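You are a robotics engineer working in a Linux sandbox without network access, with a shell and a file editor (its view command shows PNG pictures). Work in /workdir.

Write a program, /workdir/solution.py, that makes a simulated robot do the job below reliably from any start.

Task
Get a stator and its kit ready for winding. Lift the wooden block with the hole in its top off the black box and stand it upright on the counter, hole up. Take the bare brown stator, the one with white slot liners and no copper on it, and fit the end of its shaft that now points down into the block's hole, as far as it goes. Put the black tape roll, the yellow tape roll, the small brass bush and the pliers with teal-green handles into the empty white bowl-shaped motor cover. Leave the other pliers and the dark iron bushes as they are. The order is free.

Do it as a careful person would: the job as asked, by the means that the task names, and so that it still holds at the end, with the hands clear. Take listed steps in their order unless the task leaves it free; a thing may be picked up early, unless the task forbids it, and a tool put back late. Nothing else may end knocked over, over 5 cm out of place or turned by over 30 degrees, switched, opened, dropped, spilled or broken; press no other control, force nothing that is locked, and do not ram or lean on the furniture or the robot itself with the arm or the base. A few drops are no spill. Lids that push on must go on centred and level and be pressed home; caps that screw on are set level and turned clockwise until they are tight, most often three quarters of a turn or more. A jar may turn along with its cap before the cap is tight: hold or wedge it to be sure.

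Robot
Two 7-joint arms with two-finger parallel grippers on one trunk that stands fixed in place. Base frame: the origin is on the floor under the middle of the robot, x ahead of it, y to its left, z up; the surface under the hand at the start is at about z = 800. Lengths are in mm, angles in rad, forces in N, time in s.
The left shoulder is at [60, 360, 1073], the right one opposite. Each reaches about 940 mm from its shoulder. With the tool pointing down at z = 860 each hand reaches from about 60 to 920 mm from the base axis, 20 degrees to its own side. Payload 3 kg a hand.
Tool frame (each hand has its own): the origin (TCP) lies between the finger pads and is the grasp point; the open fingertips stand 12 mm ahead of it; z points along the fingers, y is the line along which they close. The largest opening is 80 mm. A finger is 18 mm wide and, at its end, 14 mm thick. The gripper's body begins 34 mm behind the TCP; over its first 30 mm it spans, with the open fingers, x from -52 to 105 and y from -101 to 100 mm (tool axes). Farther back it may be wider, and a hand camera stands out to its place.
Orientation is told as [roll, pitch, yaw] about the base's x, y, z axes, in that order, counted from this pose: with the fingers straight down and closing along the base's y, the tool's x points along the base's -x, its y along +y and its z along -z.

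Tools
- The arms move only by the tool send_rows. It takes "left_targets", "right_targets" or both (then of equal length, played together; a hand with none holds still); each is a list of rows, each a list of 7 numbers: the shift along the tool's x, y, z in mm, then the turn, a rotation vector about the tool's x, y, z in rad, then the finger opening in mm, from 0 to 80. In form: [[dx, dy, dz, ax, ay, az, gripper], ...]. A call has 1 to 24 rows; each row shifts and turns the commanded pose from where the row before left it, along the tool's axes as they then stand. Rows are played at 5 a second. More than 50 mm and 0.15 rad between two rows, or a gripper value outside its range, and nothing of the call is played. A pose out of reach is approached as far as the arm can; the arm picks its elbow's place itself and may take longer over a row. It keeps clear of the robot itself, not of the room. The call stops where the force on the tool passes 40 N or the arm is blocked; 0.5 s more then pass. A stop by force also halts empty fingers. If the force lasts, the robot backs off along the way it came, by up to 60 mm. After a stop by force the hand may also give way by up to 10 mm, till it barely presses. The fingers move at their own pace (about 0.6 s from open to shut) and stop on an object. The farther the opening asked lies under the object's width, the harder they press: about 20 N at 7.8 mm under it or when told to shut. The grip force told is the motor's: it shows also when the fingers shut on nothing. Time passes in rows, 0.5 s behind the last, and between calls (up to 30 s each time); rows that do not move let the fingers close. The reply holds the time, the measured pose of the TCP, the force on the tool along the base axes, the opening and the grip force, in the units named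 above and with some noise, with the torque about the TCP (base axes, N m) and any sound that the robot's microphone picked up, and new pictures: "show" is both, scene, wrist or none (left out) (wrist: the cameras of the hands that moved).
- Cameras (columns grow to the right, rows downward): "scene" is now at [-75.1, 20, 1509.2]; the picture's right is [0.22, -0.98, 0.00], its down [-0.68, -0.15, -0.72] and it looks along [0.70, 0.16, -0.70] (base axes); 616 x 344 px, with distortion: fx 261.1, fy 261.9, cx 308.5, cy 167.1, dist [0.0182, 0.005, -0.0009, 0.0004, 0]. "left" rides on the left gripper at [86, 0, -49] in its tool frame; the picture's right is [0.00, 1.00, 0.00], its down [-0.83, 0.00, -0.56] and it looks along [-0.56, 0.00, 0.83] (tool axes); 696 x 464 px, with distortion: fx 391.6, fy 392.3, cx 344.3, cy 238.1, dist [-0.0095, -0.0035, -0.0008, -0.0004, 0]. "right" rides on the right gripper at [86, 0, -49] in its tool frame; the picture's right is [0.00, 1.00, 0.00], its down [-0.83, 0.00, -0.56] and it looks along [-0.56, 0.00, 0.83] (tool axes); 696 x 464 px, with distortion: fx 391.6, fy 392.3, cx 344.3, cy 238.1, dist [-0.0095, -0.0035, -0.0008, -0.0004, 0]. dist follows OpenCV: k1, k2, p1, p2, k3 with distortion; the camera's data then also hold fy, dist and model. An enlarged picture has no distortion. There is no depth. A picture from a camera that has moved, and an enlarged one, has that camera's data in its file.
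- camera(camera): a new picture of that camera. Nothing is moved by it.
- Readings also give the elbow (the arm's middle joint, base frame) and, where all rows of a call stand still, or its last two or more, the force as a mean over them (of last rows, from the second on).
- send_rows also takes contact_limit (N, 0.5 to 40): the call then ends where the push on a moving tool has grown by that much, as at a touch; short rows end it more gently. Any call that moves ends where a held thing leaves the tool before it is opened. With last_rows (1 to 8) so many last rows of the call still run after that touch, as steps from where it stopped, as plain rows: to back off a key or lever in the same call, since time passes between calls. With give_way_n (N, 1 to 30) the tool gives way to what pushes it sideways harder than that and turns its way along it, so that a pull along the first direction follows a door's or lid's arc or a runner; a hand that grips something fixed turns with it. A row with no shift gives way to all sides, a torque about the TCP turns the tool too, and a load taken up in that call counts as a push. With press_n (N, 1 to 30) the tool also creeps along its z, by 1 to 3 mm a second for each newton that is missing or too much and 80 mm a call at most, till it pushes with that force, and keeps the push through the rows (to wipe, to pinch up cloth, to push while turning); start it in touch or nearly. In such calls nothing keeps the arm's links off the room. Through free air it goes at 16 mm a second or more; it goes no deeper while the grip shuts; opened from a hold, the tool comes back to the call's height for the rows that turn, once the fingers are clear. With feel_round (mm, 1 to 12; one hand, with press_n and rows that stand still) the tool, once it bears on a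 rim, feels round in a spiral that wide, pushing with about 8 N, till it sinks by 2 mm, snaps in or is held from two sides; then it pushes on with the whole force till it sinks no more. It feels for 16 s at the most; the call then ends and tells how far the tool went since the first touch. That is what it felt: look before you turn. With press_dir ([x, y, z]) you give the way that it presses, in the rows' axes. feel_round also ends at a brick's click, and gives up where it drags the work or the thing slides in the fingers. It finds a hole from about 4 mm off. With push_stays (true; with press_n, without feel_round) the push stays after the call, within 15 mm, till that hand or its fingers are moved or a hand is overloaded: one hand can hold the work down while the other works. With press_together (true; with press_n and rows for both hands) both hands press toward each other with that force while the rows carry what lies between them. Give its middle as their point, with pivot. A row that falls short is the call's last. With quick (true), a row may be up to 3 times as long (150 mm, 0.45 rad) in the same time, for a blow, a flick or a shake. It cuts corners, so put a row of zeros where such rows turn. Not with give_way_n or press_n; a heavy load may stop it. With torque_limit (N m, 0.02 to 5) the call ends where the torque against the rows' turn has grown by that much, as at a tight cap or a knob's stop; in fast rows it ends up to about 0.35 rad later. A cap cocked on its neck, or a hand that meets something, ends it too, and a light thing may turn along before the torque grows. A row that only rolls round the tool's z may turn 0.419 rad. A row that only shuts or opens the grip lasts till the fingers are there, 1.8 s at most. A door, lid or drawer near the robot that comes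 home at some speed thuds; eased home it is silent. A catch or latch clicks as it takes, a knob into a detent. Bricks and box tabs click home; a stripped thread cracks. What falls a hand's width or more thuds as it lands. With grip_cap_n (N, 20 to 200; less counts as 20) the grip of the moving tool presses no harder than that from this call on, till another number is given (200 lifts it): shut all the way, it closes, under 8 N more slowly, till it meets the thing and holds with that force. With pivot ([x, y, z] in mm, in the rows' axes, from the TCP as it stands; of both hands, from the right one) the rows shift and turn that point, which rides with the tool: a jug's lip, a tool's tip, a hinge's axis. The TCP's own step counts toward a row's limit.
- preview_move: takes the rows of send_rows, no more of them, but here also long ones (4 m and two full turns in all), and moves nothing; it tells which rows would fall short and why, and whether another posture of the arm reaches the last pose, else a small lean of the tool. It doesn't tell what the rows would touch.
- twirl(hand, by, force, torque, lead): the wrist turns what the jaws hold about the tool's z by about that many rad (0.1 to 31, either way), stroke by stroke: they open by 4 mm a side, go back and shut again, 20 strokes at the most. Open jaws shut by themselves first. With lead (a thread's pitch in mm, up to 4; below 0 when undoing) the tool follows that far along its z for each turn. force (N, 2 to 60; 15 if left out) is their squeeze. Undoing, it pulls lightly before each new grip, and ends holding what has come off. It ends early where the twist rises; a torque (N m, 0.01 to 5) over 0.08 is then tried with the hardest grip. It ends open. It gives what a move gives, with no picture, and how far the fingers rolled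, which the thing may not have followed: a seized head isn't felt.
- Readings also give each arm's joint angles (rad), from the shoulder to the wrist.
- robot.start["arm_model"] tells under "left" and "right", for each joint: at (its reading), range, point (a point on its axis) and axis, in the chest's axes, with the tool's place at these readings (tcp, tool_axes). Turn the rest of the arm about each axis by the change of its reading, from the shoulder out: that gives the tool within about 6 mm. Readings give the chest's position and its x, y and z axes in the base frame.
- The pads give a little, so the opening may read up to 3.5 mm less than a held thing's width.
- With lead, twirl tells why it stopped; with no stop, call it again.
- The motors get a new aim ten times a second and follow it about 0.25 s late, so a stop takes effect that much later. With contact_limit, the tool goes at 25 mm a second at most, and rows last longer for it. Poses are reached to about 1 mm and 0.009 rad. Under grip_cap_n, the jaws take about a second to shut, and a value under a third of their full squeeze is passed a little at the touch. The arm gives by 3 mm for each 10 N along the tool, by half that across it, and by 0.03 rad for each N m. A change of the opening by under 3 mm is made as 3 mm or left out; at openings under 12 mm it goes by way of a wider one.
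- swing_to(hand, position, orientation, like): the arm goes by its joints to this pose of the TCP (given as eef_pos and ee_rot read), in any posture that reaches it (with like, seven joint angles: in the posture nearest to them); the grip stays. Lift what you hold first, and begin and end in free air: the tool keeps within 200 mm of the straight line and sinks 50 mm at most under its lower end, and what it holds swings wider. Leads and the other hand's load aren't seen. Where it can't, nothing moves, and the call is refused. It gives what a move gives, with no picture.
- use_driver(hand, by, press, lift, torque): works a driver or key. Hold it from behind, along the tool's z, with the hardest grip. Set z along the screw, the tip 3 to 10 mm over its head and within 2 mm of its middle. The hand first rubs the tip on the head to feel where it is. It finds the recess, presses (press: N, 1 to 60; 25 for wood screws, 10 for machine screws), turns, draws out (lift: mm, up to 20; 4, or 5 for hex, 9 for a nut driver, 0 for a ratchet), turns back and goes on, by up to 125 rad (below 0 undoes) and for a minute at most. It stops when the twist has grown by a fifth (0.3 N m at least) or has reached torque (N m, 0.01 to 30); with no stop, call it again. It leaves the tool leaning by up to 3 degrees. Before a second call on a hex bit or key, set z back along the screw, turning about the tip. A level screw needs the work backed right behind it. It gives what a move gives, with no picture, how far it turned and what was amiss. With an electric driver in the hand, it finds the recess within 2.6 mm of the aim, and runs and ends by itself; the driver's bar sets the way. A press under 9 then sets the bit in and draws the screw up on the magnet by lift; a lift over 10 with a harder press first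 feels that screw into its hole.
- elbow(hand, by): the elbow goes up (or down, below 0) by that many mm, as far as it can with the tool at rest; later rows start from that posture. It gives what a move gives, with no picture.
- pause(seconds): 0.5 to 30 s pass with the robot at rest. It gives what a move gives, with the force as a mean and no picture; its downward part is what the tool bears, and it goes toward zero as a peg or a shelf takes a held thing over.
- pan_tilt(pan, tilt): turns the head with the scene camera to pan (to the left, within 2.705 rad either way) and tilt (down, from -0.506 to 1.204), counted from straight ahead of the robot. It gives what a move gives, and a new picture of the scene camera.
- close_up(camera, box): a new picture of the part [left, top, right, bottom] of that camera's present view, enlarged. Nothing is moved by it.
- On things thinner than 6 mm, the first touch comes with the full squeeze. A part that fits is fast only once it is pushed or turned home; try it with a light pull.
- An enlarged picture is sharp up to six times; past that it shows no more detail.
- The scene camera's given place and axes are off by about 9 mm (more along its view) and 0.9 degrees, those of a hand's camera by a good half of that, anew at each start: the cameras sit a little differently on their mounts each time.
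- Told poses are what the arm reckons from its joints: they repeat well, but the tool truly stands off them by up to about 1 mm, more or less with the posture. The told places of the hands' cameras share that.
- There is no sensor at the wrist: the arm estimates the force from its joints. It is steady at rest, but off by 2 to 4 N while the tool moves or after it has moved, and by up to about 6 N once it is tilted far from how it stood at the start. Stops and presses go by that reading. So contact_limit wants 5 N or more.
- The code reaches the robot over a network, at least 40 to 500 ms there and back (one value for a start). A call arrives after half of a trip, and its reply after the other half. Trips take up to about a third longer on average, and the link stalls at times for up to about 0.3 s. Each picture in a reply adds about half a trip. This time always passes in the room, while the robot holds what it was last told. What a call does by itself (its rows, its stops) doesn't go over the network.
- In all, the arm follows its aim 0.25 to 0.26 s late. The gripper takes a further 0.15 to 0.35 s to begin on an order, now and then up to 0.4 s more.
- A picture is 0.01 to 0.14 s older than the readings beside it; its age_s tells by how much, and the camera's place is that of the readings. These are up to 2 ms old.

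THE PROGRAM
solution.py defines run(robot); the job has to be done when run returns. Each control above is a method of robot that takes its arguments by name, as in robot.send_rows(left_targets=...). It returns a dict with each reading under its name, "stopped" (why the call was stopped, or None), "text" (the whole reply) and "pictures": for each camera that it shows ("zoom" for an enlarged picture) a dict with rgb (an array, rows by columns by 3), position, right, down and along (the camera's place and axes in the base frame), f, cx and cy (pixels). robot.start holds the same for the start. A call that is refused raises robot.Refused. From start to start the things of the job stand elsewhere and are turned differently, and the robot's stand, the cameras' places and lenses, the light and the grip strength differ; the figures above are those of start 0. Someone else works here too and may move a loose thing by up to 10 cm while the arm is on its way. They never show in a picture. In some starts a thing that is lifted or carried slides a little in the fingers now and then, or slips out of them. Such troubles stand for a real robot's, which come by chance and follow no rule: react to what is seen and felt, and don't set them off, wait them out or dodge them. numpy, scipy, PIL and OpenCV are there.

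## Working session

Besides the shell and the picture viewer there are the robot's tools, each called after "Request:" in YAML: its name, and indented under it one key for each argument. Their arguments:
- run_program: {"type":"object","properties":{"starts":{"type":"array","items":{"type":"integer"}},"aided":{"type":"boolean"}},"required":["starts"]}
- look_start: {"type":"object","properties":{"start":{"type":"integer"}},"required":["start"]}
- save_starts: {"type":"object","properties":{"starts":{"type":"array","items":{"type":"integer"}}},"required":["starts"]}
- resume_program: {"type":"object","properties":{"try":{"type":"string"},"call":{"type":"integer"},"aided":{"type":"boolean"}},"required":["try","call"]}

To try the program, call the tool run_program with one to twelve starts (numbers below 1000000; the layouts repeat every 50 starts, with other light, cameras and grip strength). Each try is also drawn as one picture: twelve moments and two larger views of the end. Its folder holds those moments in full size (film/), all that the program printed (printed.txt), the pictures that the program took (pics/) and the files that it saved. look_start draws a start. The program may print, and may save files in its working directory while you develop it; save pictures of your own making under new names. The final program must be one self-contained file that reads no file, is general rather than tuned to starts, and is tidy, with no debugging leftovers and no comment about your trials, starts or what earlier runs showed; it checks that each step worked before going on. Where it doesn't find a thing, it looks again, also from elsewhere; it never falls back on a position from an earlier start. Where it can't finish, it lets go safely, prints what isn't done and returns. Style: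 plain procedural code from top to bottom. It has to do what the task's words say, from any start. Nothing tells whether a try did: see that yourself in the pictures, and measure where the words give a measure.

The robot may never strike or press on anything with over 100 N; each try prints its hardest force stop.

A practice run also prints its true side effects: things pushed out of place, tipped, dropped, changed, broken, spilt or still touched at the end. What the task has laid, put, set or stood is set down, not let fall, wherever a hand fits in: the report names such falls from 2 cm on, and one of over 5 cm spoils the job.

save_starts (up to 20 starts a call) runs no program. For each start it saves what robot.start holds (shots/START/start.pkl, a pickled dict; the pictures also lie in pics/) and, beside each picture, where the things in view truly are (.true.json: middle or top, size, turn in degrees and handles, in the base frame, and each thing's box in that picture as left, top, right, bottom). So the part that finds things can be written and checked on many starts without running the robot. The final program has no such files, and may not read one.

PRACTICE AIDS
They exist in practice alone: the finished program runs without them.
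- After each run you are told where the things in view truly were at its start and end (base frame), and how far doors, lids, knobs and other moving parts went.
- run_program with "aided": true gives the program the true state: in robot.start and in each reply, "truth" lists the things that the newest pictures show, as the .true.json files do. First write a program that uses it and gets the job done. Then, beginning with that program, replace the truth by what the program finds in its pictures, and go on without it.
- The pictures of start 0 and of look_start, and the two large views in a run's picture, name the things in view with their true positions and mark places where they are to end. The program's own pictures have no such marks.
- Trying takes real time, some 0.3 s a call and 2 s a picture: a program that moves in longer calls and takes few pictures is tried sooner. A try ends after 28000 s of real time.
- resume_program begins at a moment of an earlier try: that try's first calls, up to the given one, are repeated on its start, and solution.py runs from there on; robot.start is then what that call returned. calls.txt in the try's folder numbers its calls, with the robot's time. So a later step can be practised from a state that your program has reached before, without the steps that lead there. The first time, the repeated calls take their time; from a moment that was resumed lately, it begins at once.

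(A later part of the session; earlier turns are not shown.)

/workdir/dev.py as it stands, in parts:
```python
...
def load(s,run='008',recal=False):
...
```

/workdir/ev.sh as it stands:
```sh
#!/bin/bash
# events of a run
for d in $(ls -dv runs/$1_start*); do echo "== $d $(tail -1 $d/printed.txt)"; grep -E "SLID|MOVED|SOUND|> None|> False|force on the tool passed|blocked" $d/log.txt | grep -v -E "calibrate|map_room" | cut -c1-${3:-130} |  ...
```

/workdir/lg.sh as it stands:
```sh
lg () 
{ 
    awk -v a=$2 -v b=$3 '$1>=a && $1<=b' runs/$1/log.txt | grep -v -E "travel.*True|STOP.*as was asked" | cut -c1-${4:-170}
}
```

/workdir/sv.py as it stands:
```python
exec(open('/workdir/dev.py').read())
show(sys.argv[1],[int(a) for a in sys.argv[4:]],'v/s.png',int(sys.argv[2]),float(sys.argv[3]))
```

Request:
run_program:
  starts: [1,3,5,7,21]
  aided: true

```text
start 1: the program ran to its end; ended at 143 s after 59 calls; force stops 0; side effects: none; picture: runs/014_start1/film.png
truly, at the start (base frame, mm): wooden stator stand middle [660.0, -230.0, 905.0], turned -90.0 degrees; bare stator middle [442.0, 90.0, 866.0], turned -82.0 degrees; stator stand hole top [660.0, -230.0, 924.0], turned -90.0 degrees; insulating tape roll middle [557.0, 331.0, 809.0], turned -90.0 degrees; spare cover top [690.0, 70.0, 807.0], turned -90.0 degrees; yellow tape roll middle [540.0, 210.0, 809.0], turned -90.0 degrees; brass shaft bush middle [584.0, 101.0, 807.0], turned 174.0 degrees; teal nose pliers middle [500.0, 365.0, 808.0], turned -5.0 degrees; black ballast box middle [660.0, -230.0, 827.0], turned -90.0 degrees; brown fan motor shaft middle [849.0, -135.0, 895.0], turned to 0.0 degrees (shut 0.0, open 360.0); bottle cap middle [497.0, 647.0, 1093.0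], turned -30.0 degrees; yellow screwdriver middle [485.0, 273.0, 812.0], turned 85.0 degrees; spare motor cover middle [690.0, 70.0, 833.0], turned -90.0 degrees; gold fan motor shaft middle [685.0, 302.0, 879.0], turned to 0.0 degrees (shut 0.0, open 360.0); teal nose pliers handle middle [483.0, 388.0, 816.0], turned to 1.0 degrees (shut 0.0, open 34.0); brown fan motor middle [849.0, -135.0, 842.0], turned -90.0 degrees
truly, at the end (base frame, mm): wooden stator stand middle [660.0, -230.0, 905.0], turned -90.0 degrees; bare stator middle [442.0, 90.0, 866.0], turned -82.0 degrees; stator stand hole top [660.0, -230.0, 924.0], turned -90.0 degrees; insulating tape roll middle [557.0, 316.0, 809.0], turned -89.0 degrees; spare cover top [690.0, 70.0, 807.0], turned -93.0 degrees; yellow tape roll middle [540.0, 210.0, 809.0], turned -90.0 degrees; brass shaft bush middle [584.0, 101.0, 807.0], turned 174.0 degrees; teal nose pliers middle [672.0, 84.0, 847.0], turned -73.0 degrees; bottle cap middle [497.0, 647.0, 1093.0], turned -30.0 degrees; water bottle middle [497.0, 647.0, 949.0], turned -30.0 degrees; slate fan motor shaft middle [668.0, 505.0, 920.0], turned to 0.0 degrees (shut 0.0, open 360.0); pink combination pliers middle [478.0, 506.0, 807.0], turned -19.0 degrees; red nose pliers middle [505.0, 395.0, 805.0], turned -15.0 degrees; red nose pliers handle middle [496.0, 419.0, 805.0], turned to 2.0 degrees (shut 0.0, open 34.0)
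truly, parts that move: brown fan motor shaft turns from 0 (shut) to 360 (open) degrees: 0 at the start, 0 to 0 on the way, 0 at the end; gold fan motor shaft turns from 0 (shut) to 360 (open) degrees: 0 at the start, 0 to 0 on the way, 0 at the end; teal nose pliers handle turns from 0 (shut) to 34 (open) degrees: 1 at the start, 0 to 2.5 on the way, 2.5 at the end; slate fan motor shaft turns from 0 (shut) to 360 (open) degrees: 0 at the start, 0 to 0 on the way, 0 at the end; red nose pliers handle turns from 0 (shut) to 34 (open) degrees: 2 at the start, 2 to 2 on the way, 2 at the end; pink combination pliers handle turns from 0 (shut) to 34 (open) degrees: 5 at the start, 5 to 5 on the way, 5 at the end; bearing drawer slides from 0 (shut) to 300 (open) mm: 0 at the start, 0 to 0 on the way, 0 at the end
Not done: block, stator, yellow tape, black tape, bush

start 3: the program ran to its end; ended at 154 s after 63 calls; force stops 0; side effects: none; picture: runs/014_start3/film.png
truly, at the start (base frame, mm): wooden stator stand middle [560.0, -230.0, 905.0], turned -90.0 degrees; bare stator middle [342.0, 90.0, 866.0], turned -82.0 degrees; stator stand hole top [560.0, -230.0, 924.0], turned -90.0 degrees; insulating tape roll middle [457.0, 331.0, 809.0], turned -90.0 degrees; spare cover top [590.0, 70.0, 807.0], turned -90.0 degrees; yellow tape roll middle [474.0, 102.0, 809.0], turned 79.0 degrees; brass shaft bush middle [502.0, -95.0, 807.0], turned 39.0 degrees; teal nose pliers middle [400.0, 365.0, 808.0], turned -5.0 degrees; gold fan motor shaft middle [585.0, 302.0, 879.0], turned to 0.0 degrees (shut 0.0, open 360.0); black ballast box middle [560.0, -230.0, 827.0], turned -90.0 degrees; brown fan motor shaft middle [749.0, -135.0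, 895.0], turned to 0.0 degrees (shut 0.0, open 360.0); slate fan motor shaft middle [568.0, 505.0, 920.0], turned to 0.0 degrees (shut 0.0, open 360.0); bottle cap middle [397.0, 647.0, 1093.0], turned -30.0 degrees; gold fan motor middle [585.0, 302.0, 833.0], turned -70.0 degrees; brown fan motor middle [749.0, -135.0, 842.0], turned -90.0 degrees; teal nose pliers handle middle [383.0, 388.0, 816.0], turned to 1.0 degrees (shut 0.0, open 34.0)
truly, at the end (base frame, mm): wooden stator stand middle [560.0, -230.0, 905.0], turned -90.0 degrees; bare stator middle [342.0, 90.0, 866.0], turned -82.0 degrees; stator stand hole top [560.0, -230.0, 924.0], turned -90.0 degrees; insulating tape roll middle [457.0, 331.0, 809.0], turned -90.0 degrees; spare cover top [590.0, 70.0, 807.0], turned -93.0 degrees; yellow tape roll middle [474.0, 102.0, 809.0], turned 79.0 degrees; brass shaft bush middle [502.0, -95.0, 807.0], turned 39.0 degrees; teal nose pliers middle [568.0, 76.0, 846.0], turned -41.0 degrees; bottle cap middle [397.0, 647.0, 1093.0], turned -30.0 degrees; slate fan motor shaft middle [568.0, 505.0, 920.0], turned to 0.0 degrees (shut 0.0, open 360.0); water bottle middle [397.0, 647.0, 949.0], turned -30.0 degrees; gold fan motor shaft middle [585.0, 302.0, 879.0], turned to 0.0 degrees (shut 0.0, open 360.0); red nose pliers handle middle [396.0, 419.0, 805.0], turned to 2.0 degrees (shut 0.0, open 34.0); red nose pliers middle [405.0, 395.0, 805.0], turned -15.0 degrees; pink combination pliers middle [378.0, 506.0, 807.0], turned -19.0 degrees; pink combination pliers handle middle [367.0, 539.0, 807.0], turned to 5.0 degrees (shut 0.0, open 34.0)
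truly, parts that move: gold fan motor shaft turns from 0 (shut) to 360 (open) degrees: 0 at the start, 0 to 0 on the way, 0 at the end; brown fan motor shaft turns from 0 (shut) to 360 (open) degrees: 0 at the start, 0 to 0 on the way, 0 at the end; slate fan motor shaft turns from 0 (shut) to 360 (open) degrees: 0 at the start, 0 to 0 on the way, 0 at the end; teal nose pliers handle turns from 0 (shut) to 34 (open) degrees: 1 at the start, -0 to 1 on the way, -0 at the end; red nose pliers handle turns from 0 (shut) to 34 (open) degrees: 2 at the start, 2 to 2 on the way, 2 at the end; pink combination pliers handle turns from 0 (shut) to 34 (open) degrees: 5 at the start, 5 to 5 on the way, 5 at the end; bearing drawer slides from 0 (shut) to 300 (open) mm: 0 at the start, 0 to 0 on the way, 0 at the end; capacitor drawer slides from 0 (shut) to 300 (open) mm: 0 at the start, 0 to 0 on the way, 0 at the end
Not done: block, stator, yellow tape, black tape, bush

start 5: the program ran to its end; ended at 127 s after 59 calls; force stops 2, the hardest at 40 N; side effects: none; picture: runs/014_start5/film.png
truly, at the start (base frame, mm): wooden stator stand middle [610.0, -230.0, 905.0], turned -90.0 degrees; bare stator middle [392.0, 90.0, 866.0], turned -82.0 degrees; stator stand hole top [610.0, -230.0, 924.0], turned -90.0 degrees; insulating tape roll middle [507.0, 331.0, 809.0], turned -90.0 degrees; spare cover top [640.0, 70.0, 807.0], turned -90.0 degrees; yellow tape roll middle [518.0, 129.0, 809.0], turned -14.0 degrees; brass shaft bush middle [523.0, 3.0, 807.0], turned -151.0 degrees; teal nose pliers middle [450.0, 365.0, 808.0], turned -5.0 degrees; gold fan motor shaft middle [635.0, 302.0, 879.0], turned to 0.0 degrees (shut 0.0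, open 360.0); black ballast box middle [610.0, -230.0, 827.0], turned -90.0 degrees; brown fan motor shaft middle [799.0, -135.0, 895.0], turned to 0.0 degrees (shut 0.0, open 360.0); slate fan motor shaft middle [618.0, 505.0, 920.0], turned to 0.0 degrees (shut 0.0, open 360.0); gold fan motor middle [635.0, 302.0, 833.0], turned -70.0 degrees; bottle cap middle [447.0, 647.0, 1093.0], turned -30.0 degrees; brown fan motor middle [799.0, -135.0, 842.0], turned -90.0 degrees; teal nose pliers handle middle [433.0, 388.0, 816.0], turned to 1.0 degrees (shut 0.0, open 34.0)
truly, at the end (base frame, mm): wooden stator stand middle [610.0, -230.0, 905.0], turned -90.0 degrees; bare stator middle [392.0, 90.0, 866.0], turned -82.0 degrees; stator stand hole top [610.0, -230.0, 924.0], turned -90.0 degrees; insulating tape roll middle [506.0, 322.0, 809.0], turned -87.0 degrees; spare cover top [640.0, 70.0, 807.0], turned -93.0 degrees; yellow tape roll middle [518.0, 129.0, 809.0], turned -14.0 degrees; brass shaft bush middle [523.0, 3.0, 807.0], turned -151.0 degrees; teal nose pliers middle [620.0, 59.0, 847.0], turned -2.0 degrees; bottle cap middle [447.0, 647.0, 1093.0], turned -30.0 degrees; water bottle middle [447.0, 647.0, 949.0], turned -30.0 degrees; slate fan motor shaft middle [618.0, 505.0, 920.0], turned to 0.0 degrees (shut 0.0, open 360.0); red nose pliers handle middle [446.0, 419.0, 805.0], turned to 1.8 degrees (shut 0.0, open 34.0); red nose pliers middle [455.0, 395.0, 805.0], turned -15.0 degrees; pink combination pliers middle [428.0, 506.0, 807.0], turned -19.0 degrees; pink combination pliers handle middle [417.0, 539.0, 807.0], turned to 5.0 degrees (shut 0.0, open 34.0); gold fan motor shaft middle [635.0, 302.0, 879.0], turned to -0.0 degrees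 (shut 0.0, open 360.0)
truly, parts that move: gold fan motor shaft turns from 0 (shut) to 360 (open) degrees: 0 at the start, 0 to 0 on the way, -0 at the end; brown fan motor shaft turns from 0 (shut) to 360 (open) degrees: 0 at the start, 0 to 0 on the way, 0 at the end; slate fan motor shaft turns from 0 (shut) to 360 (open) degrees: 0 at the start, 0 to 0 on the way, 0 at the end; teal nose pliers handle turns from 0 (shut) to 34 (open) degrees: 1 at the start, -0 to 1.9 on the way, 1.9 at the end; red nose pliers handle turns from 0 (shut) to 34 (open) degrees: 2 at the start, 1.8 to 2 on the way, 1.8 at the end; pink combination pliers handle turns from 0 (shut) to 34 (open) degrees: 5 at the start, 5 to 5 on the way, 5 at the end; bearing drawer slides from 0 (shut) to 300 (open) mm: 0 at the start, 0 to 0 on the way, 0 at the end; capacitor drawer slides from 0 (shut) to 300 (open) mm: 0 at the start, 0 to 0 on the way, 0 at the end
Not done: block, stator, yellow tape, black tape, bush

start 7: the program ran to its end; ended at 130 s after 58 calls; force stops 0; side effects: none; picture: runs/014_start7/film.png
truly, at the start (base frame, mm): wooden stator stand middle [610.0, -230.0, 905.0], turned -90.0 degrees; bare stator middle [392.0, 90.0, 866.0], turned -82.0 degrees; stator stand hole top [610.0, -230.0, 924.0], turned -90.0 degrees; insulating tape roll middle [507.0, 331.0, 809.0], turned -90.0 degrees; spare cover top [640.0, 70.0, 807.0], turned -90.0 degrees; yellow tape roll middle [490.0, 210.0, 809.0], turned -90.0 degrees; brass shaft bush middle [530.0, 83.0, 807.0], turned 33.0 degrees; teal nose pliers middle [450.0, 365.0, 808.0], turned -5.0 degrees; gold fan motor shaft middle [635.0, 302.0, 879.0], turned to 0.0 degrees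 (shut 0.0, open 360.0); slate fan motor shaft middle [618.0, 505.0, 920.0], turned to 0.0 degrees (shut 0.0, open 360.0); gold fan motor middle [635.0, 302.0, 833.0], turned -70.0 degrees; black ballast box middle [610.0, -230.0, 827.0], turned -90.0 degrees; bottle cap middle [447.0, 647.0, 1093.0], turned -30.0 degrees; wound stator middle [802.0, 342.0, 879.0], turned -80.0 degrees; wound stator middle [806.0, 151.0, 879.0], turned -80.0 degrees; brown fan motor shaft middle [799.0, -135.0, 895.0], turned to 0.0 degrees (shut 0.0, open 360.0)
truly, at the end (base frame, mm): wooden stator stand middle [610.0, -230.0, 905.0], turned -90.0 degrees; bare stator middle [392.0, 90.0, 866.0], turned -82.0 degrees; stator stand hole top [610.0, -230.0, 924.0], turned -90.0 degrees; insulating tape roll middle [507.0, 322.0, 809.0], turned -92.0 degrees; spare cover top [639.0, 72.0, 807.0], turned -89.0 degrees; yellow tape roll middle [490.0, 210.0, 809.0], turned -90.0 degrees; brass shaft bush middle [530.0, 83.0, 807.0], turned 33.0 degrees; teal nose pliers middle [621.0, 87.0, 847.0], turned -74.0 degrees; bottle cap middle [447.0, 647.0, 1093.0], turned -30.0 degrees; water bottle middle [447.0, 647.0, 949.0], turned -30.0 degrees; slate fan motor shaft middle [618.0, 505.0, 920.0], turned to 0.0 degrees (shut 0.0, open 360.0); red nose pliers handle middle [446.0, 419.0, 805.0], turned to 2.0 degrees (shut 0.0, open 34.0); red nose pliers middle [455.0, 395.0, 805.0], turned -15.0 degrees; pink combination pliers middle [428.0, 506.0, 807.0], turned -19.0 degrees; pink combination pliers handle middle [417.0, 539.0, 807.0], turned to 5.0 degrees (shut 0.0, open 34.0); gold fan motor shaft middle [635.0, 302.0, 879.0], turned to 0.0 degrees (shut 0.0, open 360.0)
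truly, parts that move: gold fan motor shaft turns from 0 (shut) to 360 (open) degrees: 0 at the start, 0 to 0 on the way, 0 at the end; slate fan motor shaft turns from 0 (shut) to 360 (open) degrees: 0 at the start, 0 to 0 on the way, 0 at the end; brown fan motor shaft turns from 0 (shut) to 360 (open) degrees: 0 at the start, 0 to 0 on the way, 0 at the end; teal nose pliers handle turns from 0 (shut) to 34 (open) degrees: 1 at the start, -0 to 1 on the way, 0.3 at the end; red nose pliers handle turns from 0 (shut) to 34 (open) degrees: 2 at the start, 2 to 2 on the way, 2 at the end; pink combination pliers handle turns from 0 (shut) to 34 (open) degrees: 5 at the start, 5 to 5 on the way, 5 at the end; bearing drawer slides from 0 (shut) to 300 (open) mm: 0 at the start, 0 to 0 on the way, 0 at the end
Not done: block, stator, yellow tape, black tape, bush

start 21: the program ran to its end; ended at 126 s after 59 calls; force stops 0; side effects: none; picture: runs/014_start21/film.png
truly, at the start (base frame, mm): wooden stator stand middle [610.0, -230.0, 905.0], turned -90.0 degrees; bare stator middle [392.0, 91.0, 866.0], turned -82.0 degrees; stator stand hole top [610.0, -230.0, 924.0], turned -90.0 degrees; insulating tape roll middle [507.0, 331.0, 809.0], turned -90.0 degrees; spare cover top [640.0, 70.0, 807.0], turned -90.0 degrees; yellow tape roll middle [335.0, 376.0, 809.0], turned -88.0 degrees; brass shaft bush middle [535.0, -85.0, 807.0], turned 124.0 degrees; teal nose pliers middle [450.0, 365.0, 808.0], turned -5.0 degrees; black ballast box middle [610.0, -230.0, 827.0], turned -90.0 degrees; brown fan motor shaft middle [799.0, -135.0, 895.0], turned to 0.0 degrees (shut 0.0, open 360.0); bottle cap middle [447.0, 647.0, 1093.0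], turned -30.0 degrees; gold fan motor shaft middle [635.0, 302.0, 879.0], turned to 0.0 degrees (shut 0.0, open 360.0); slate fan motor shaft middle [618.0, 505.0, 920.0], turned to 0.0 degrees (shut 0.0, open 360.0); spare motor cover middle [640.0, 70.0, 833.0], turned -90.0 degrees; brown fan motor middle [799.0, -135.0, 842.0], turned -90.0 degrees; gold fan motor middle [635.0, 302.0, 833.0], turned -70.0 degrees
truly, at the end (base frame, mm): wooden stator stand middle [610.0, -230.0, 905.0], turned -90.0 degrees; bare stator middle [392.0, 91.0, 866.0], turned -82.0 degrees; stator stand hole top [610.0, -230.0, 924.0], turned -90.0 degrees; insulating tape roll middle [507.0, 325.0, 809.0], turned -90.0 degrees; spare cover top [639.0, 71.0, 807.0], turned -92.0 degrees; yellow tape roll middle [335.0, 376.0, 809.0], turned -88.0 degrees; brass shaft bush middle [535.0, -85.0, 807.0], turned 124.0 degrees; teal nose pliers middle [629.0, 50.0, 846.0], turned 28.0 degrees; bottle cap middle [447.0, 647.0, 1093.0], turned -30.0 degrees; water bottle middle [447.0, 647.0, 949.0], turned -30.0 degrees; slate fan motor shaft middle [618.0, 505.0, 920.0], turned to 0.0 degrees (shut 0.0, open 360.0); red nose pliers handle middle [446.0, 419.0, 805.0], turned to 2.0 degrees (shut 0.0, open 34.0); red nose pliers middle [455.0, 395.0, 805.0], turned -15.0 degrees; pink combination pliers middle [428.0, 506.0, 807.0], turned -19.0 degrees; pink combination pliers handle middle [417.0, 539.0, 807.0], turned to 5.0 degrees (shut 0.0, open 34.0); gold fan motor shaft middle [635.0, 302.0, 879.0], turned to 0.0 degrees (shut 0.0, open 360.0)
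truly, parts that move: brown fan motor shaft turns from 0 (shut) to 360 (open) degrees: 0 at the start, 0 to 0 on the way, 0 at the end; gold fan motor shaft turns from 0 (shut) to 360 (open) degrees: 0 at the start, 0 to 0 on the way, 0 at the end; slate fan motor shaft turns from 0 (shut) to 360 (open) degrees: 0 at the start, 0 to 0 on the way, 0 at the end; teal nose pliers handle turns from 0 (shut) to 34 (open) degrees: 1 at the start, -0 to 1 on the way, 0 at the end; red nose pliers handle turns from 0 (shut) to 34 (open) degrees: 2 at the start, 2 to 2 on the way, 2 at the end; pink combination pliers handle turns from 0 (shut) to 34 (open) degrees: 5 at the start, 5 to 5 on the way, 5 at the end; bearing drawer slides from 0 (shut) to 300 (open) mm: 0 at the start, 0 to 0 on the way, 0 at the end; capacitor drawer slides from 0 (shut) to 300 (open) mm: 0 at the start, 0 to 0 on the way, 0 at the end
Not done: block, stator, yellow tape, black tape, bush
```

```bash
cd /workdir && ./ev.sh 014 12 150; source lg.sh; lg 014_start5 80 130 190; lg 014_start3 85 150 190
```

```text
== runs/014_start1 Not done: block, stator, yellow tape, black tape, bush
94   MOVED insulating tape roll [557.0,331.0,809.0] [557.0,316.0,809.0] -89.0 0 
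== runs/014_start3 Not done: block, stator, yellow tape, black tape, bush
== runs/014_start5 Not done: block, stator, yellow tape, black tape, bush
81   STOP left stopped in row 3 (left hand): the force on the tool passed its limit at 40 N (the readings [401.6,358.2,812.5] [-2.3, -1.6, 3.3]
83   MOVED insulating tape roll [507.0,331.0,809.0] [506.0,322.0,809.0] -87.0 0 
== runs/014_start7 Not done: block, stator, yellow tape, black tape, bush
87   MOVED insulating tape roll [507.0,331.0,809.0] [507.0,322.0,809.0] -92.0 0 
93   SLID teal nose pliers [-48.0,9.2,3.20] [-47.9,8.8,12.2] -58.0 27 [615.0,105.0,911.0]
== runs/014_start21 Not done: block, stator, yellow tape, black tape, bush
85   MOVED insulating tape roll [507.0,331.0,809.0] [507.0,325.0,809.0] -90.0 0 
81   STOP left stopped in row 3 (left hand): the force on the tool passed its limit at 40 N (the readings [401.6,358.2,812.5] [-2.3, -1.6, 3.3]
82 feel_to [left,[[401.5,357.9,812.0],rpy[0.00,0.00,-0.08]],7] -> 0.76 [401.6,358.2,812.7] F[-0.90,-0.80,0.60] gap 21.9
83   MOVED insulating tape roll [507.0,331.0,809.0] [506.0,322.0,809.0] -87.0 0 
83 set_fingers [left,0] -> 13.3 [401.9,358.2,812.9] F[-1.50,-1.40,-0.40] gap 13.3
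83 take [pliers] -> left 
83 plan_berth [left,pliers] -> [[572.6,50.6,871.0],rpy[-0.16,0.39,0.01]] 
89 find [[view16],cover] -> {score=0.36 at=[639.0,70.0,863.0]} TRUE [640.0, 70.0, 807.0] -90.0 None
94 feel_to [left,[[572.6,50.1,859.0],rpy[-0.16,0.39,0.01]],6] -> 20.6 [572.6,50.1,879.6] F[-1.20,0.10,-0.70] gap 10.1
96   FREE teal nose pliers [620.0,59.0,847.0] -3.0 29
96 set_fingers [left,17.1] -> 17.0 [572.7,50.5,880.0] F[-1.80,-1.30,0.90] gap 17.0
98 set_fingers [left,25.1] -> 25.3 [572.5,50.0,884.6] F[-0.10,-0.20,-1.50] gap 25.3
100 set_fingers [left,28.1] -> 28.3 [572.6,50.3,912.0] F[-0.60,1.00,-1.50] gap 28.3
102 find [[view17],cover] -> {score=0.40 at=[640.0,70.0,863.0]} TRUE [640.0, 70.0, 807.0] -93.0 None
111 find [[view18,view20],pliers] -> {score=0.72 at=[586.2,69.2,865.3] yaw=-0.01 pitch=0.63 roll=0.05 spread=0.00} TRUE [620.0, 59.0, 847.0] -2.0 29
111 lies_in_cover [left,pliers,[571.8,70.0,879.7]] -> True 
111 put_away [pliers] -> True 
127 cpu 43.93363092
91 find_again [view14,pliers] -> {score=0.79 at=[353.4,377.9,813.9] yaw=-0.09 pitch=0.03 roll=0.33 spread=0.02} TRUE [400.0, 365.0, 808.0] -5.0 18
94 find_again [view15,pliers] -> {score=0.76 at=[352.4,377.9,813.8] yaw=-0.08 pitch=0.03 roll=0.33 spread=0.01} TRUE [400.0, 365.0, 808.0] -5.0 18
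99 feel_to [right,[[351.6,357.9,812.0],rpy[0.00,0.00,-0.08]],7] -> 0.15 [351.7,358.0,812.0] F[-1.40,-2.00,9.1] gap 21.6
101 set_fingers [right,0] -> 10.1 [351.8,358.0,812.2] F[0.10,0.40,3.60] gap 10.1
101 take [pliers] -> right 
101 plan_berth [right,pliers] -> [[527.2,96.7,872.3],rpy[-0.16,0.40,-0.68]] 
108 find [[view16],cover] -> {score=0.36 at=[589.0,71.5,863.0]} TRUE [590.0, 70.0, 807.0] -90.0 None
114 feel_to [right,[[525.7,98.7,860.3],rpy[-0.16,0.40,-0.68]],6] -> 18.5 [526.2,99.3,878.8] F[-1.30,1.90,1.80] gap 10.1
115   FREE teal nose pliers [568.0,76.0,846.0] -41.0 28
115 set_fingers [right,17.1] -> 17.2 [526.2,98.6,879.2] F[-2.20,1.80,3.30] gap 17.2
118 set_fingers [right,25.1] -> 25.2 [526.5,99.4,883.8] F[-1.00,0.20,-0.60] gap 25.2
120 set_fingers [right,28.1] -> 28.1 [525.1,99.4,910.6] F[0.40,-1.40,-0.80] gap 28.1
122 find [[view17],cover] -> {score=0.40 at=[590.0,71.0,863.0]} TRUE [590.0, 70.0, 807.0] -93.0 None
137 find [[view18,view20],pliers] -> {score=0.65 at=[542.2,108.0,870.9] yaw=-0.67 pitch=0.52 roll=0.01 spread=0.00} TRUE [568.0, 76.0, 846.0] -41.0 28
137 lies_in_cover [right,pliers,[538.1,115.3,877.5]] -> True 
137 put_away [pliers] -> True 
```

```bash
cd /workdir && for s in 1 7 21; do echo "== $s"; grep -E "bush" runs/011_start$s/log.txt | grep -v -E "^[0-9]+ (find|plan_)" | cut -c1-150 | head -9; done; for s in 1 7 21; do echo "== 012 $s"; grep -E "bush" runs/012_start$s/log.txt | cut -c1-150 | head -24; done
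```

```text
== 1
148 take [bush] -> None 
148 put_away [bush] -> False 
179 take [bush] -> None 
179 put_away [bush] -> False 
210 take [bush] -> None 
210 put_away [bush] -> False 
372 take [bush] -> None 
372 put_away [bush] -> False 
405 take [bush] -> None 
== 7
133 take [bush] -> None 
133 put_away [bush] -> False 
161 take [bush] -> None 
161 put_away [bush] -> False 
187 take [bush] -> None 
187 put_away [bush] -> False 
266 take [bush] -> None 
266 put_away [bush] -> False 
293 take [bush] -> None 
== 21
145 take [bush] -> left 
176   FREE brass shaft bush [537.0,-86.0,807.0] 119.0 0
177 put_away [bush] -> False 
203 take [bush] -> left 
234   FREE brass shaft bush [536.0,-86.0,807.0] 122.0 0
235 put_away [bush] -> False 
259 take [bush] -> left 
266   SLID brass shaft bush [-0.58,-0.10,8.3] [-0.05,-0.16,11.3] -118.0 0 [636.0,65.0,917.0]
273   SLID brass shaft bush [-0.05,-0.16,11.3] [-0.63,0.41,15.0] -117.0 0 [618.0,52.0,878.0]
== 012 1
49 find [[view1,view13],bush] -> {score=0.62 at=[582.5,101.0,814.0]} TRUE [584.0, 101.0, 807.0] 174.0 0
49 plan_grasp [bush] -> [0.66,left,2.88,0.00] 
154 plan_grasp [bush] -> [0.66,left,2.88,0.00] 
160 find [[view23],bush] -> {score=0.60 at=[584.0,100.0,814.0]} TRUE [584.0, 101.0, 807.0] 174.0 0
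160 find_again [view23,bush] -> {score=0.60 at=[584.0,100.0,814.0]} TRUE [584.0, 101.0, 807.0] 174.0 0
162 find [[view24],bush] -> None TRUE [584.0, 101.0, 807.0] 174.0 0
162 find_again [view24,bush] -> None TRUE [584.0, 101.0, 807.0] 174.0 0
165 take [bush] -> None 
165 put_away [bush] -> False 
181 find [[view25,view27],bush] -> {score=0.64 at=[582.5,100.5,814.0]} TRUE [584.0, 101.0, 807.0] 174.0 0
181 plan_grasp [bush] -> [0.66,left,2.88,0.00] 
187 find [[view28],bush] -> {score=0.60 at=[584.0,100.0,814.0]} TRUE [584.0, 101.0, 807.0] 174.0 0
187 find_again [view28,bush] -> {score=0.60 at=[584.0,100.0,814.0]} TRUE [584.0, 101.0, 807.0] 174.0 0
189 find [[view29],bush] -> None TRUE [584.0, 101.0, 807.0] 174.0 0
189 find_again [view29,bush] -> None TRUE [584.0, 101.0, 807.0] 174.0 0
196 take [bush] -> left 
196 plan_berth [left,bush] -> [[658.1,69.5,839.3],rpy[0.01,0.00,-3.14]] 
207   FREE brass shaft bush [645.0,71.0,834.0] -155.0 28
215 lies_in_cover [left,bush,[658.3,68.7,844.2]] -> True 
215 put_away [bush] -> True 
== 012 7
44 find [[view1,view13],bush] -> {score=0.59 at=[529.5,83.5,814.0]} TRUE [530.0, 83.0, 807.0] 33.0 0
44 plan_grasp [bush] -> [0.66,left,-3.14,0.00] 
133 plan_grasp [bush] -> [0.67,left,-3.14,0.00] 
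138 find [[view22],bush] -> {score=0.65 at=[529.5,83.0,814.0]} TRUE [530.0, 83.0, 807.0] 33.0 0
138 find_again [view22,bush] -> {score=0.65 at=[529.5,83.0,814.0]} TRUE [530.0, 83.0, 807.0] 33.0 0
139 find [[view23],bush] -> None TRUE [530.0, 83.0, 807.0] 33.0 0
139 find_again [view23,bush] -> None TRUE [530.0, 83.0, 807.0] 33.0 0
141 take [bush] -> None 
141 put_away [bush] -> False 
156 find [[view24,view26],bush] -> {score=0.59 at=[529.5,82.5,814.0]} TRUE [530.0, 83.0, 807.0] 33.0 0
156 plan_grasp [bush] -> [0.67,left,-3.14,0.00] 
161 find [[view27],bush] -> {score=0.66 at=[529.5,83.0,814.0]} TRUE [530.0, 83.0, 807.0] 33.0 0
161 find_again [view27,bush] -> {score=0.66 at=[529.5,83.0,814.0]} TRUE [530.0, 83.0, 807.0] 33.0 0
162 find [[view28],bush] -> None TRUE [530.0, 83.0, 807.0] 33.0 0
162 find_again [view28,bush] -> None TRUE [530.0, 83.0, 807.0] 33.0 0
167 take [bush] -> left 
167 plan_berth [left,bush] -> [[628.7,98.5,839.2],rpy[-0.01,0.01,-1.22]] 
179   FREE brass shaft bush [629.0,105.0,822.0] 111.0 48
185 lies_in_cover [left,bush,[629.1,98.2,842.9]] -> True 
185 put_away [bush] -> True 
== 012 21
42 find [[view1,view13],bush] -> {score=0.57 at=[535.0,-85.5,814.0]} TRUE [535.0, -85.0, 807.0] 124.0 0
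42 plan_grasp [bush] -> [0.00,left,-1.57,0.00] 
146 plan_grasp [bush] -> [0.00,left,-1.57,0.00] 
151 find [[view22],bush] -> {score=0.65 at=[536.0,-84.0,814.0]} TRUE [535.0, -85.0, 807.0] 124.0 0
151 find_again [view22,bush] -> {score=0.65 at=[536.0,-84.0,814.0]} TRUE [535.0, -85.0, 807.0] 124.0 0
153 find [[view23],bush] -> {score=0.60 at=[536.0,-83.2,814.0]} TRUE [535.0, -85.0, 807.0] 124.0 0
153 find_again [view23,bush] -> {score=0.60 at=[536.0,-83.2,814.0]} TRUE [535.0, -85.0, 807.0] 124.0 0
157 take [bush] -> left 
157 plan_berth [left,bush] -> [[612.3,49.3,838.6],rpy[-0.00,-0.00,-2.62]] 
167   FREE brass shaft bush [606.0,45.0,823.0] 65.0 49
173 lies_in_cover [left,bush,[615.5,49.4,841.1]] -> True 
173 put_away [bush] -> True 
```

```bash
cd /workdir && source lg.sh; lg 011_start21 259 300 170 | head -14; python3 sv.py 012_start7 3 0.7 22 23 29; cp v/s.png v/s1.png; python3 sv.py 012_start1 3 0.7 23 24 31; python3 -c "
from PIL import Image
a,b=Image.open('v/s1.png'),Image.open('v/s.png');c=Image.new('RGB',(a.width,a.height*2));c.paste(a,(0,0));c.paste(b,(0,a.height));c.save('v/s.png')"
```

```text
259 set_fingers [left,0] -> 23.5 [536.9,-85.4,815.3] F[0.90,1.00,1.50] gap 23.5
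259 take [bush] -> left 
261 plan_berth [left,bush,[0.35,-0.64,10.3],[-0.00,0.00]] -> [0.22,[[617.7,51.6,838.0],rpy[0.00,0.00,0.70]]] 
266   SLID brass shaft bush [-0.58,-0.10,8.3] [-0.05,-0.16,11.3] -118.0 0 [636.0,65.0,917.0]
266 find [[view38],cover] -> {score=0.32 at=[637.0,67.0,863.0]} TRUE [639.0, 69.0, 807.0] -90.0 None
270 feel_to [left,[[617.7,51.6,826.0],rpy[0.00,0.00,0.70]],6] -> 49.9 [618.1,51.2,875.9] F[-0.40,0.70,0.40] gap 23.5
270 plan_berth [left,bush,[0.35,-0.64,10.3],[-0.00,0.00]] -> [0.22,[[617.7,51.6,838.0],rpy[0.00,0.00,0.70]]] 
272 find [[view39],cover] -> {score=0.32 at=[637.0,67.0,863.0]} TRUE [639.0, 69.0, 807.0] -90.0 None
273   SLID brass shaft bush [-0.05,-0.16,11.3] [-0.63,0.41,15.0] -117.0 0 [618.0,52.0,878.0]
275   MOVED insulating tape roll [609.0,84.0,835.0] [615.0,93.0,835.0] 62.0 90 
276 feel_to [left,[[617.7,51.6,826.0],rpy[0.00,0.00,0.70]],6] -> 43.7 [617.1,51.3,869.7] F[-1.20,1.80,1.10] gap 23.2
276 plan_berth [left,bush,[0.35,-0.64,10.3],[-0.00,0.00]] -> [0.22,[[617.7,51.6,838.0],rpy[0.00,0.00,0.70]]] 
278 find [[view40],cover] -> {score=0.33 at=[637.5,67.5,863.0]} TRUE [639.0, 69.0, 807.0] -90.0 None
283 feel_to [left,[[618.2,52.1,826.0],rpy[0.00,0.00,0.70]],6] -> 44.7 [618.3,52.0,870.7] F[0.00,-0.50,0.10] gap 23.2
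```

View /workdir/v/s.png

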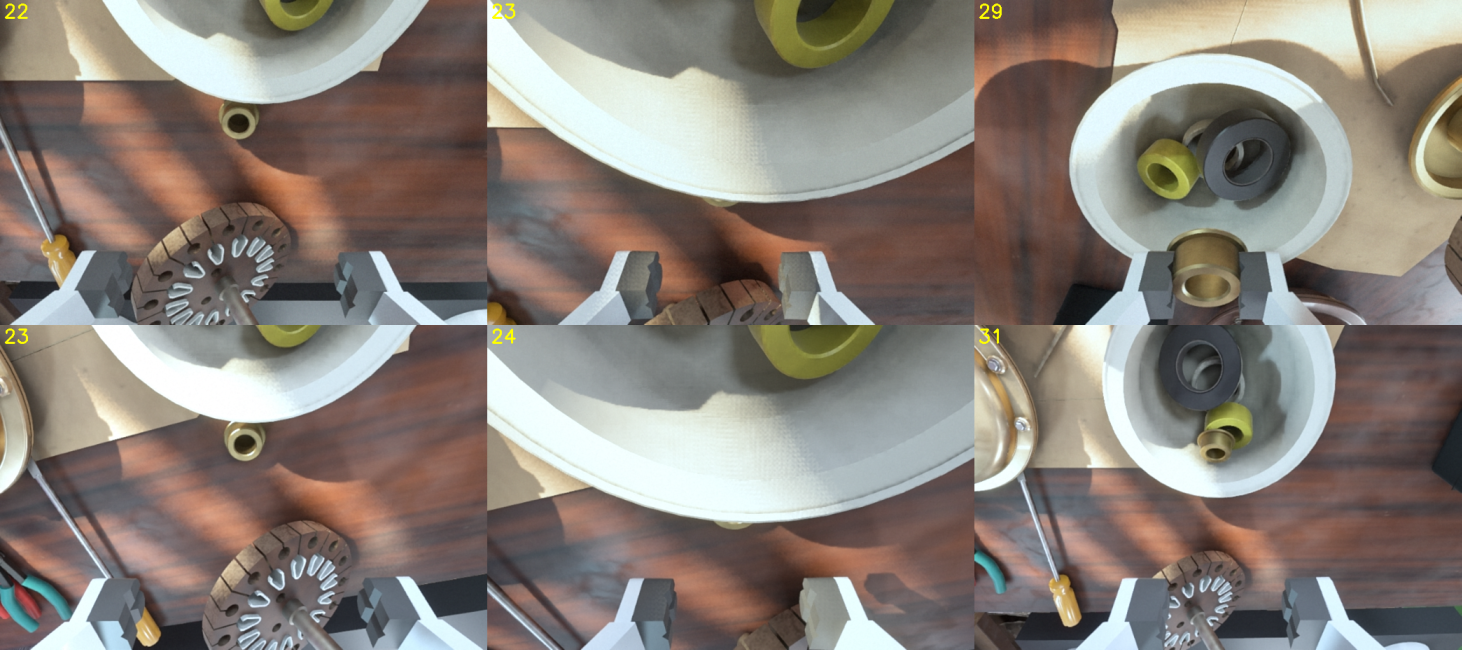

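```bash
cd /workdir && grep -E "plan_berth|plan_grasp|FREE|MOVED|SLID|plan_stand|passed its" runs/012_start8/log.txt | cut -c1-150; echo; grep -B1 -A1 -E "passed its" runs/012_start3/log.txt | cut -c1-170; ls shots | tr '\n' ' '; python3 - <<'P'
import json,glob,collections
c=collections.defaultdict(list)
for d in sorted(glob.glob('/workdir/shots/*'),key=lambda s:int(s.split('/')[-1])):
    for f in glob.glob(d+'/**/*.true.json',recursive=True):
        j=json.load(open(f)); j=j if isinstance(j,list) else j.get('things',j)
        t=[t for t in j if t['name']=='spare cover']
        if t: c[tuple(t[0]['top'][:2])].append(d.split('/')[-1]); break
for k in sorted(c): print(k,c[k])
P
```

```text
47 plan_grasp [yellow tape] -> [0.57,left,-1.83,0.00] 
47 plan_grasp [black tape] -> [0.53,left,-0.52,-0.15] 
47 plan_grasp [bush] -> [0.00,left,-1.31,0.00] 
47 plan_berth [left,pliers] -> None 
47 plan_grasp [yellow tape] -> [0.57,left,-1.83,0.00] 
88 plan_berth [left,yellow tape] -> [[817.2,57.4,836.6],rpy[0.00,0.30,-2.62]] 
101   FREE yellow tape roll [812.0,59.0,823.0] -133.0 26
103   MOVED yellow tape roll [812.0,59.0,823.0] [808.0,60.0,823.0] -135.0 26 
103   MOVED spare motor cover [840.0,70.0,833.0] [834.0,70.0,833.0] -96.0 0 
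108 plan_grasp [black tape] -> [0.53,left,-0.52,-0.15] 
120 plan_berth [left,black tape] -> [[832.9,70.8,837.6],rpy[-0.00,-0.30,0.52]] 
132   MOVED yellow tape roll [808.0,60.0,823.0] [804.0,59.0,825.0] -139.0 8 
135   FREE insulating tape roll [818.0,84.0,836.0] -27.0 34
135   MOVED yellow tape roll [804.0,59.0,825.0] [806.0,56.0,823.0] -126.0 23 
139   MOVED insulating tape roll [818.0,84.0,836.0] [816.0,88.0,833.0] -24.0 42 
144 plan_grasp [bush] -> [0.00,left,-1.31,0.00] 
156 plan_berth [left,bush] -> [[802.7,58.3,838.5],rpy[0.00,-0.16,0.35]] 
158   SLID brass shaft bush [-1.19,-0.04,6.5] [5.2,-2.09,107.9] 99.0 0 [633.0,-64.0,807.0]
160   FREE brass shaft bush [633.0,-64.0,807.0] 99.0 0
174 plan_grasp [bush] -> [0.00,left,-1.57,0.00] 
186 plan_berth [left,bush] -> [[801.9,58.8,838.5],rpy[-0.01,-0.15,0.35]] 
198   MOVED insulating tape roll [816.0,88.0,833.0] [837.0,90.0,825.0] -20.0 18 
198   MOVED yellow tape roll [806.0,56.0,823.0] [814.0,45.0,823.0] -137.0 22 
201   FREE brass shaft bush [790.0,59.0,831.0] -157.0 49
202   MOVED brass shaft bush [790.0,59.0,831.0] [797.0,67.0,820.0] -130.0 103 
208 plan_grasp [block] -> [0.00,right,0.00,0.01] 
226 plan_stand [right,{score=0.55 at=[810.2,-230.2,955.0] yaw=1.58}] -> [[629.4,-99.2,890.2],rpy[0.00,0.00,0.00]] 
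239   FREE wooden stator stand [631.0,-135.0,850.0] 180.0 0
241 plan_grasp [stator] -> [0.00,right,1.05,0.00] 
272   FREE bare stator [632.0,-135.0,931.0] -120.0 0
273 plan_grasp [pliers] -> [2.53,left,3.14,0.00] 
294   MOVED teal nose pliers [650.0,365.0,808.0] [647.0,330.0,810.0] -6.0 19 
294   MOVED red nose pliers [655.0,395.0,805.0] [658.0,384.0,805.0] 14.0 0 
299 plan_berth [left,pliers] -> [[869.1,24.7,876.0],rpy[0.00,-0.52,-0.87]] 
309   SLID teal nose pliers [46.9,9.7,5.2] [47.0,9.3,2.32] 129.0 35 [851.0,64.0,892.0]
312   SLID teal nose pliers [47.0,9.3,2.32] [47.1,8.9,-1.35] 128.0 34 [849.0,64.0,854.0]
315   FREE teal nose pliers [852.0,65.0,853.0] 127.0 18

329 find_again [view46,pliers] -> {score=0.70 at=[419.1,224.3,805.7] yaw=-0.24 pitch=0.00 roll=0.01 spread=0.00} TRUE [464.0, 204.0, 807.0] -14.0 0
332   STOP left stopped in row 3 (left hand): the force on the tool passed its limit at 40 N (the readings [420.4,223.1,823.9] [-0.8, 0.3, 1.6]
334   STOP left stopped in row 2 (left hand): the force on the tool changed by as much as was asked; the c [420.7,223.3,823.7] [-1.9, 2.1, 2.0]
--
353 find_again [view51,pliers] -> {score=0.69 at=[418.9,223.9,805.7] yaw=-0.24 pitch=0.00 roll=0.01 spread=0.00} TRUE [464.0, 204.0, 807.0] -14.0 0
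357   STOP left stopped in row 3 (left hand): the force on the tool passed its limit at 40 N (the readings [419.0,224.6,823.9] [-2.5, -1.1, 4.7]
358   STOP left stopped in row 2 (left hand): the force on the tool changed by as much as was asked; the c [419.1,224.6,823.8] [-0.1, 0.7, 1.9]
--
410 find_again [view61,pliers] -> {score=0.71 at=[419.4,223.7,805.1] yaw=-0.23 pitch=-0.00 roll=-0.00 spread=0.00} TRUE [464.0, 204.0, 807.0] -14.0 0
414   STOP left stopped in row 3 (left hand): the force on the tool passed its limit at 40 N (the readings [420.1,224.0,812.4] [-0.2, 1.4, -0.6]
414 feel_to [left,[[419.7,223.8,812.0],rpy[-0.00,0.00,-0.23]],7] -> 0.63 [420.0,224.1,812.5] F[-0.30,1.40,-0.50] gap 61.9
0 1 10 11 12 13 14 15 16 17 18 19 2 20 21 22 23 24 25 26 27 28 29 3 30 31 32 33 34 35 36 37 38 39 4 5 6 7 8 9 (577.0, 134.0) ['28']
(590.0, 70.0) ['3', '11', '18', '23', '37', '38']
(622.0, 134.0) ['20']
(640.0, 70.0) ['0', '2', '4', '5', '6', '7', '13', '15', '21', '24', '25', '27', '33', '34', '39']
(640.0, 120.0) ['12', '14', '31']
(690.0, 70.0) ['1', '9', '10', '17', '19', '22', '26', '29', '30', '32', '35']
(690.0, 120.0) ['16', '36']
(840.0, 70.0) ['8']
```

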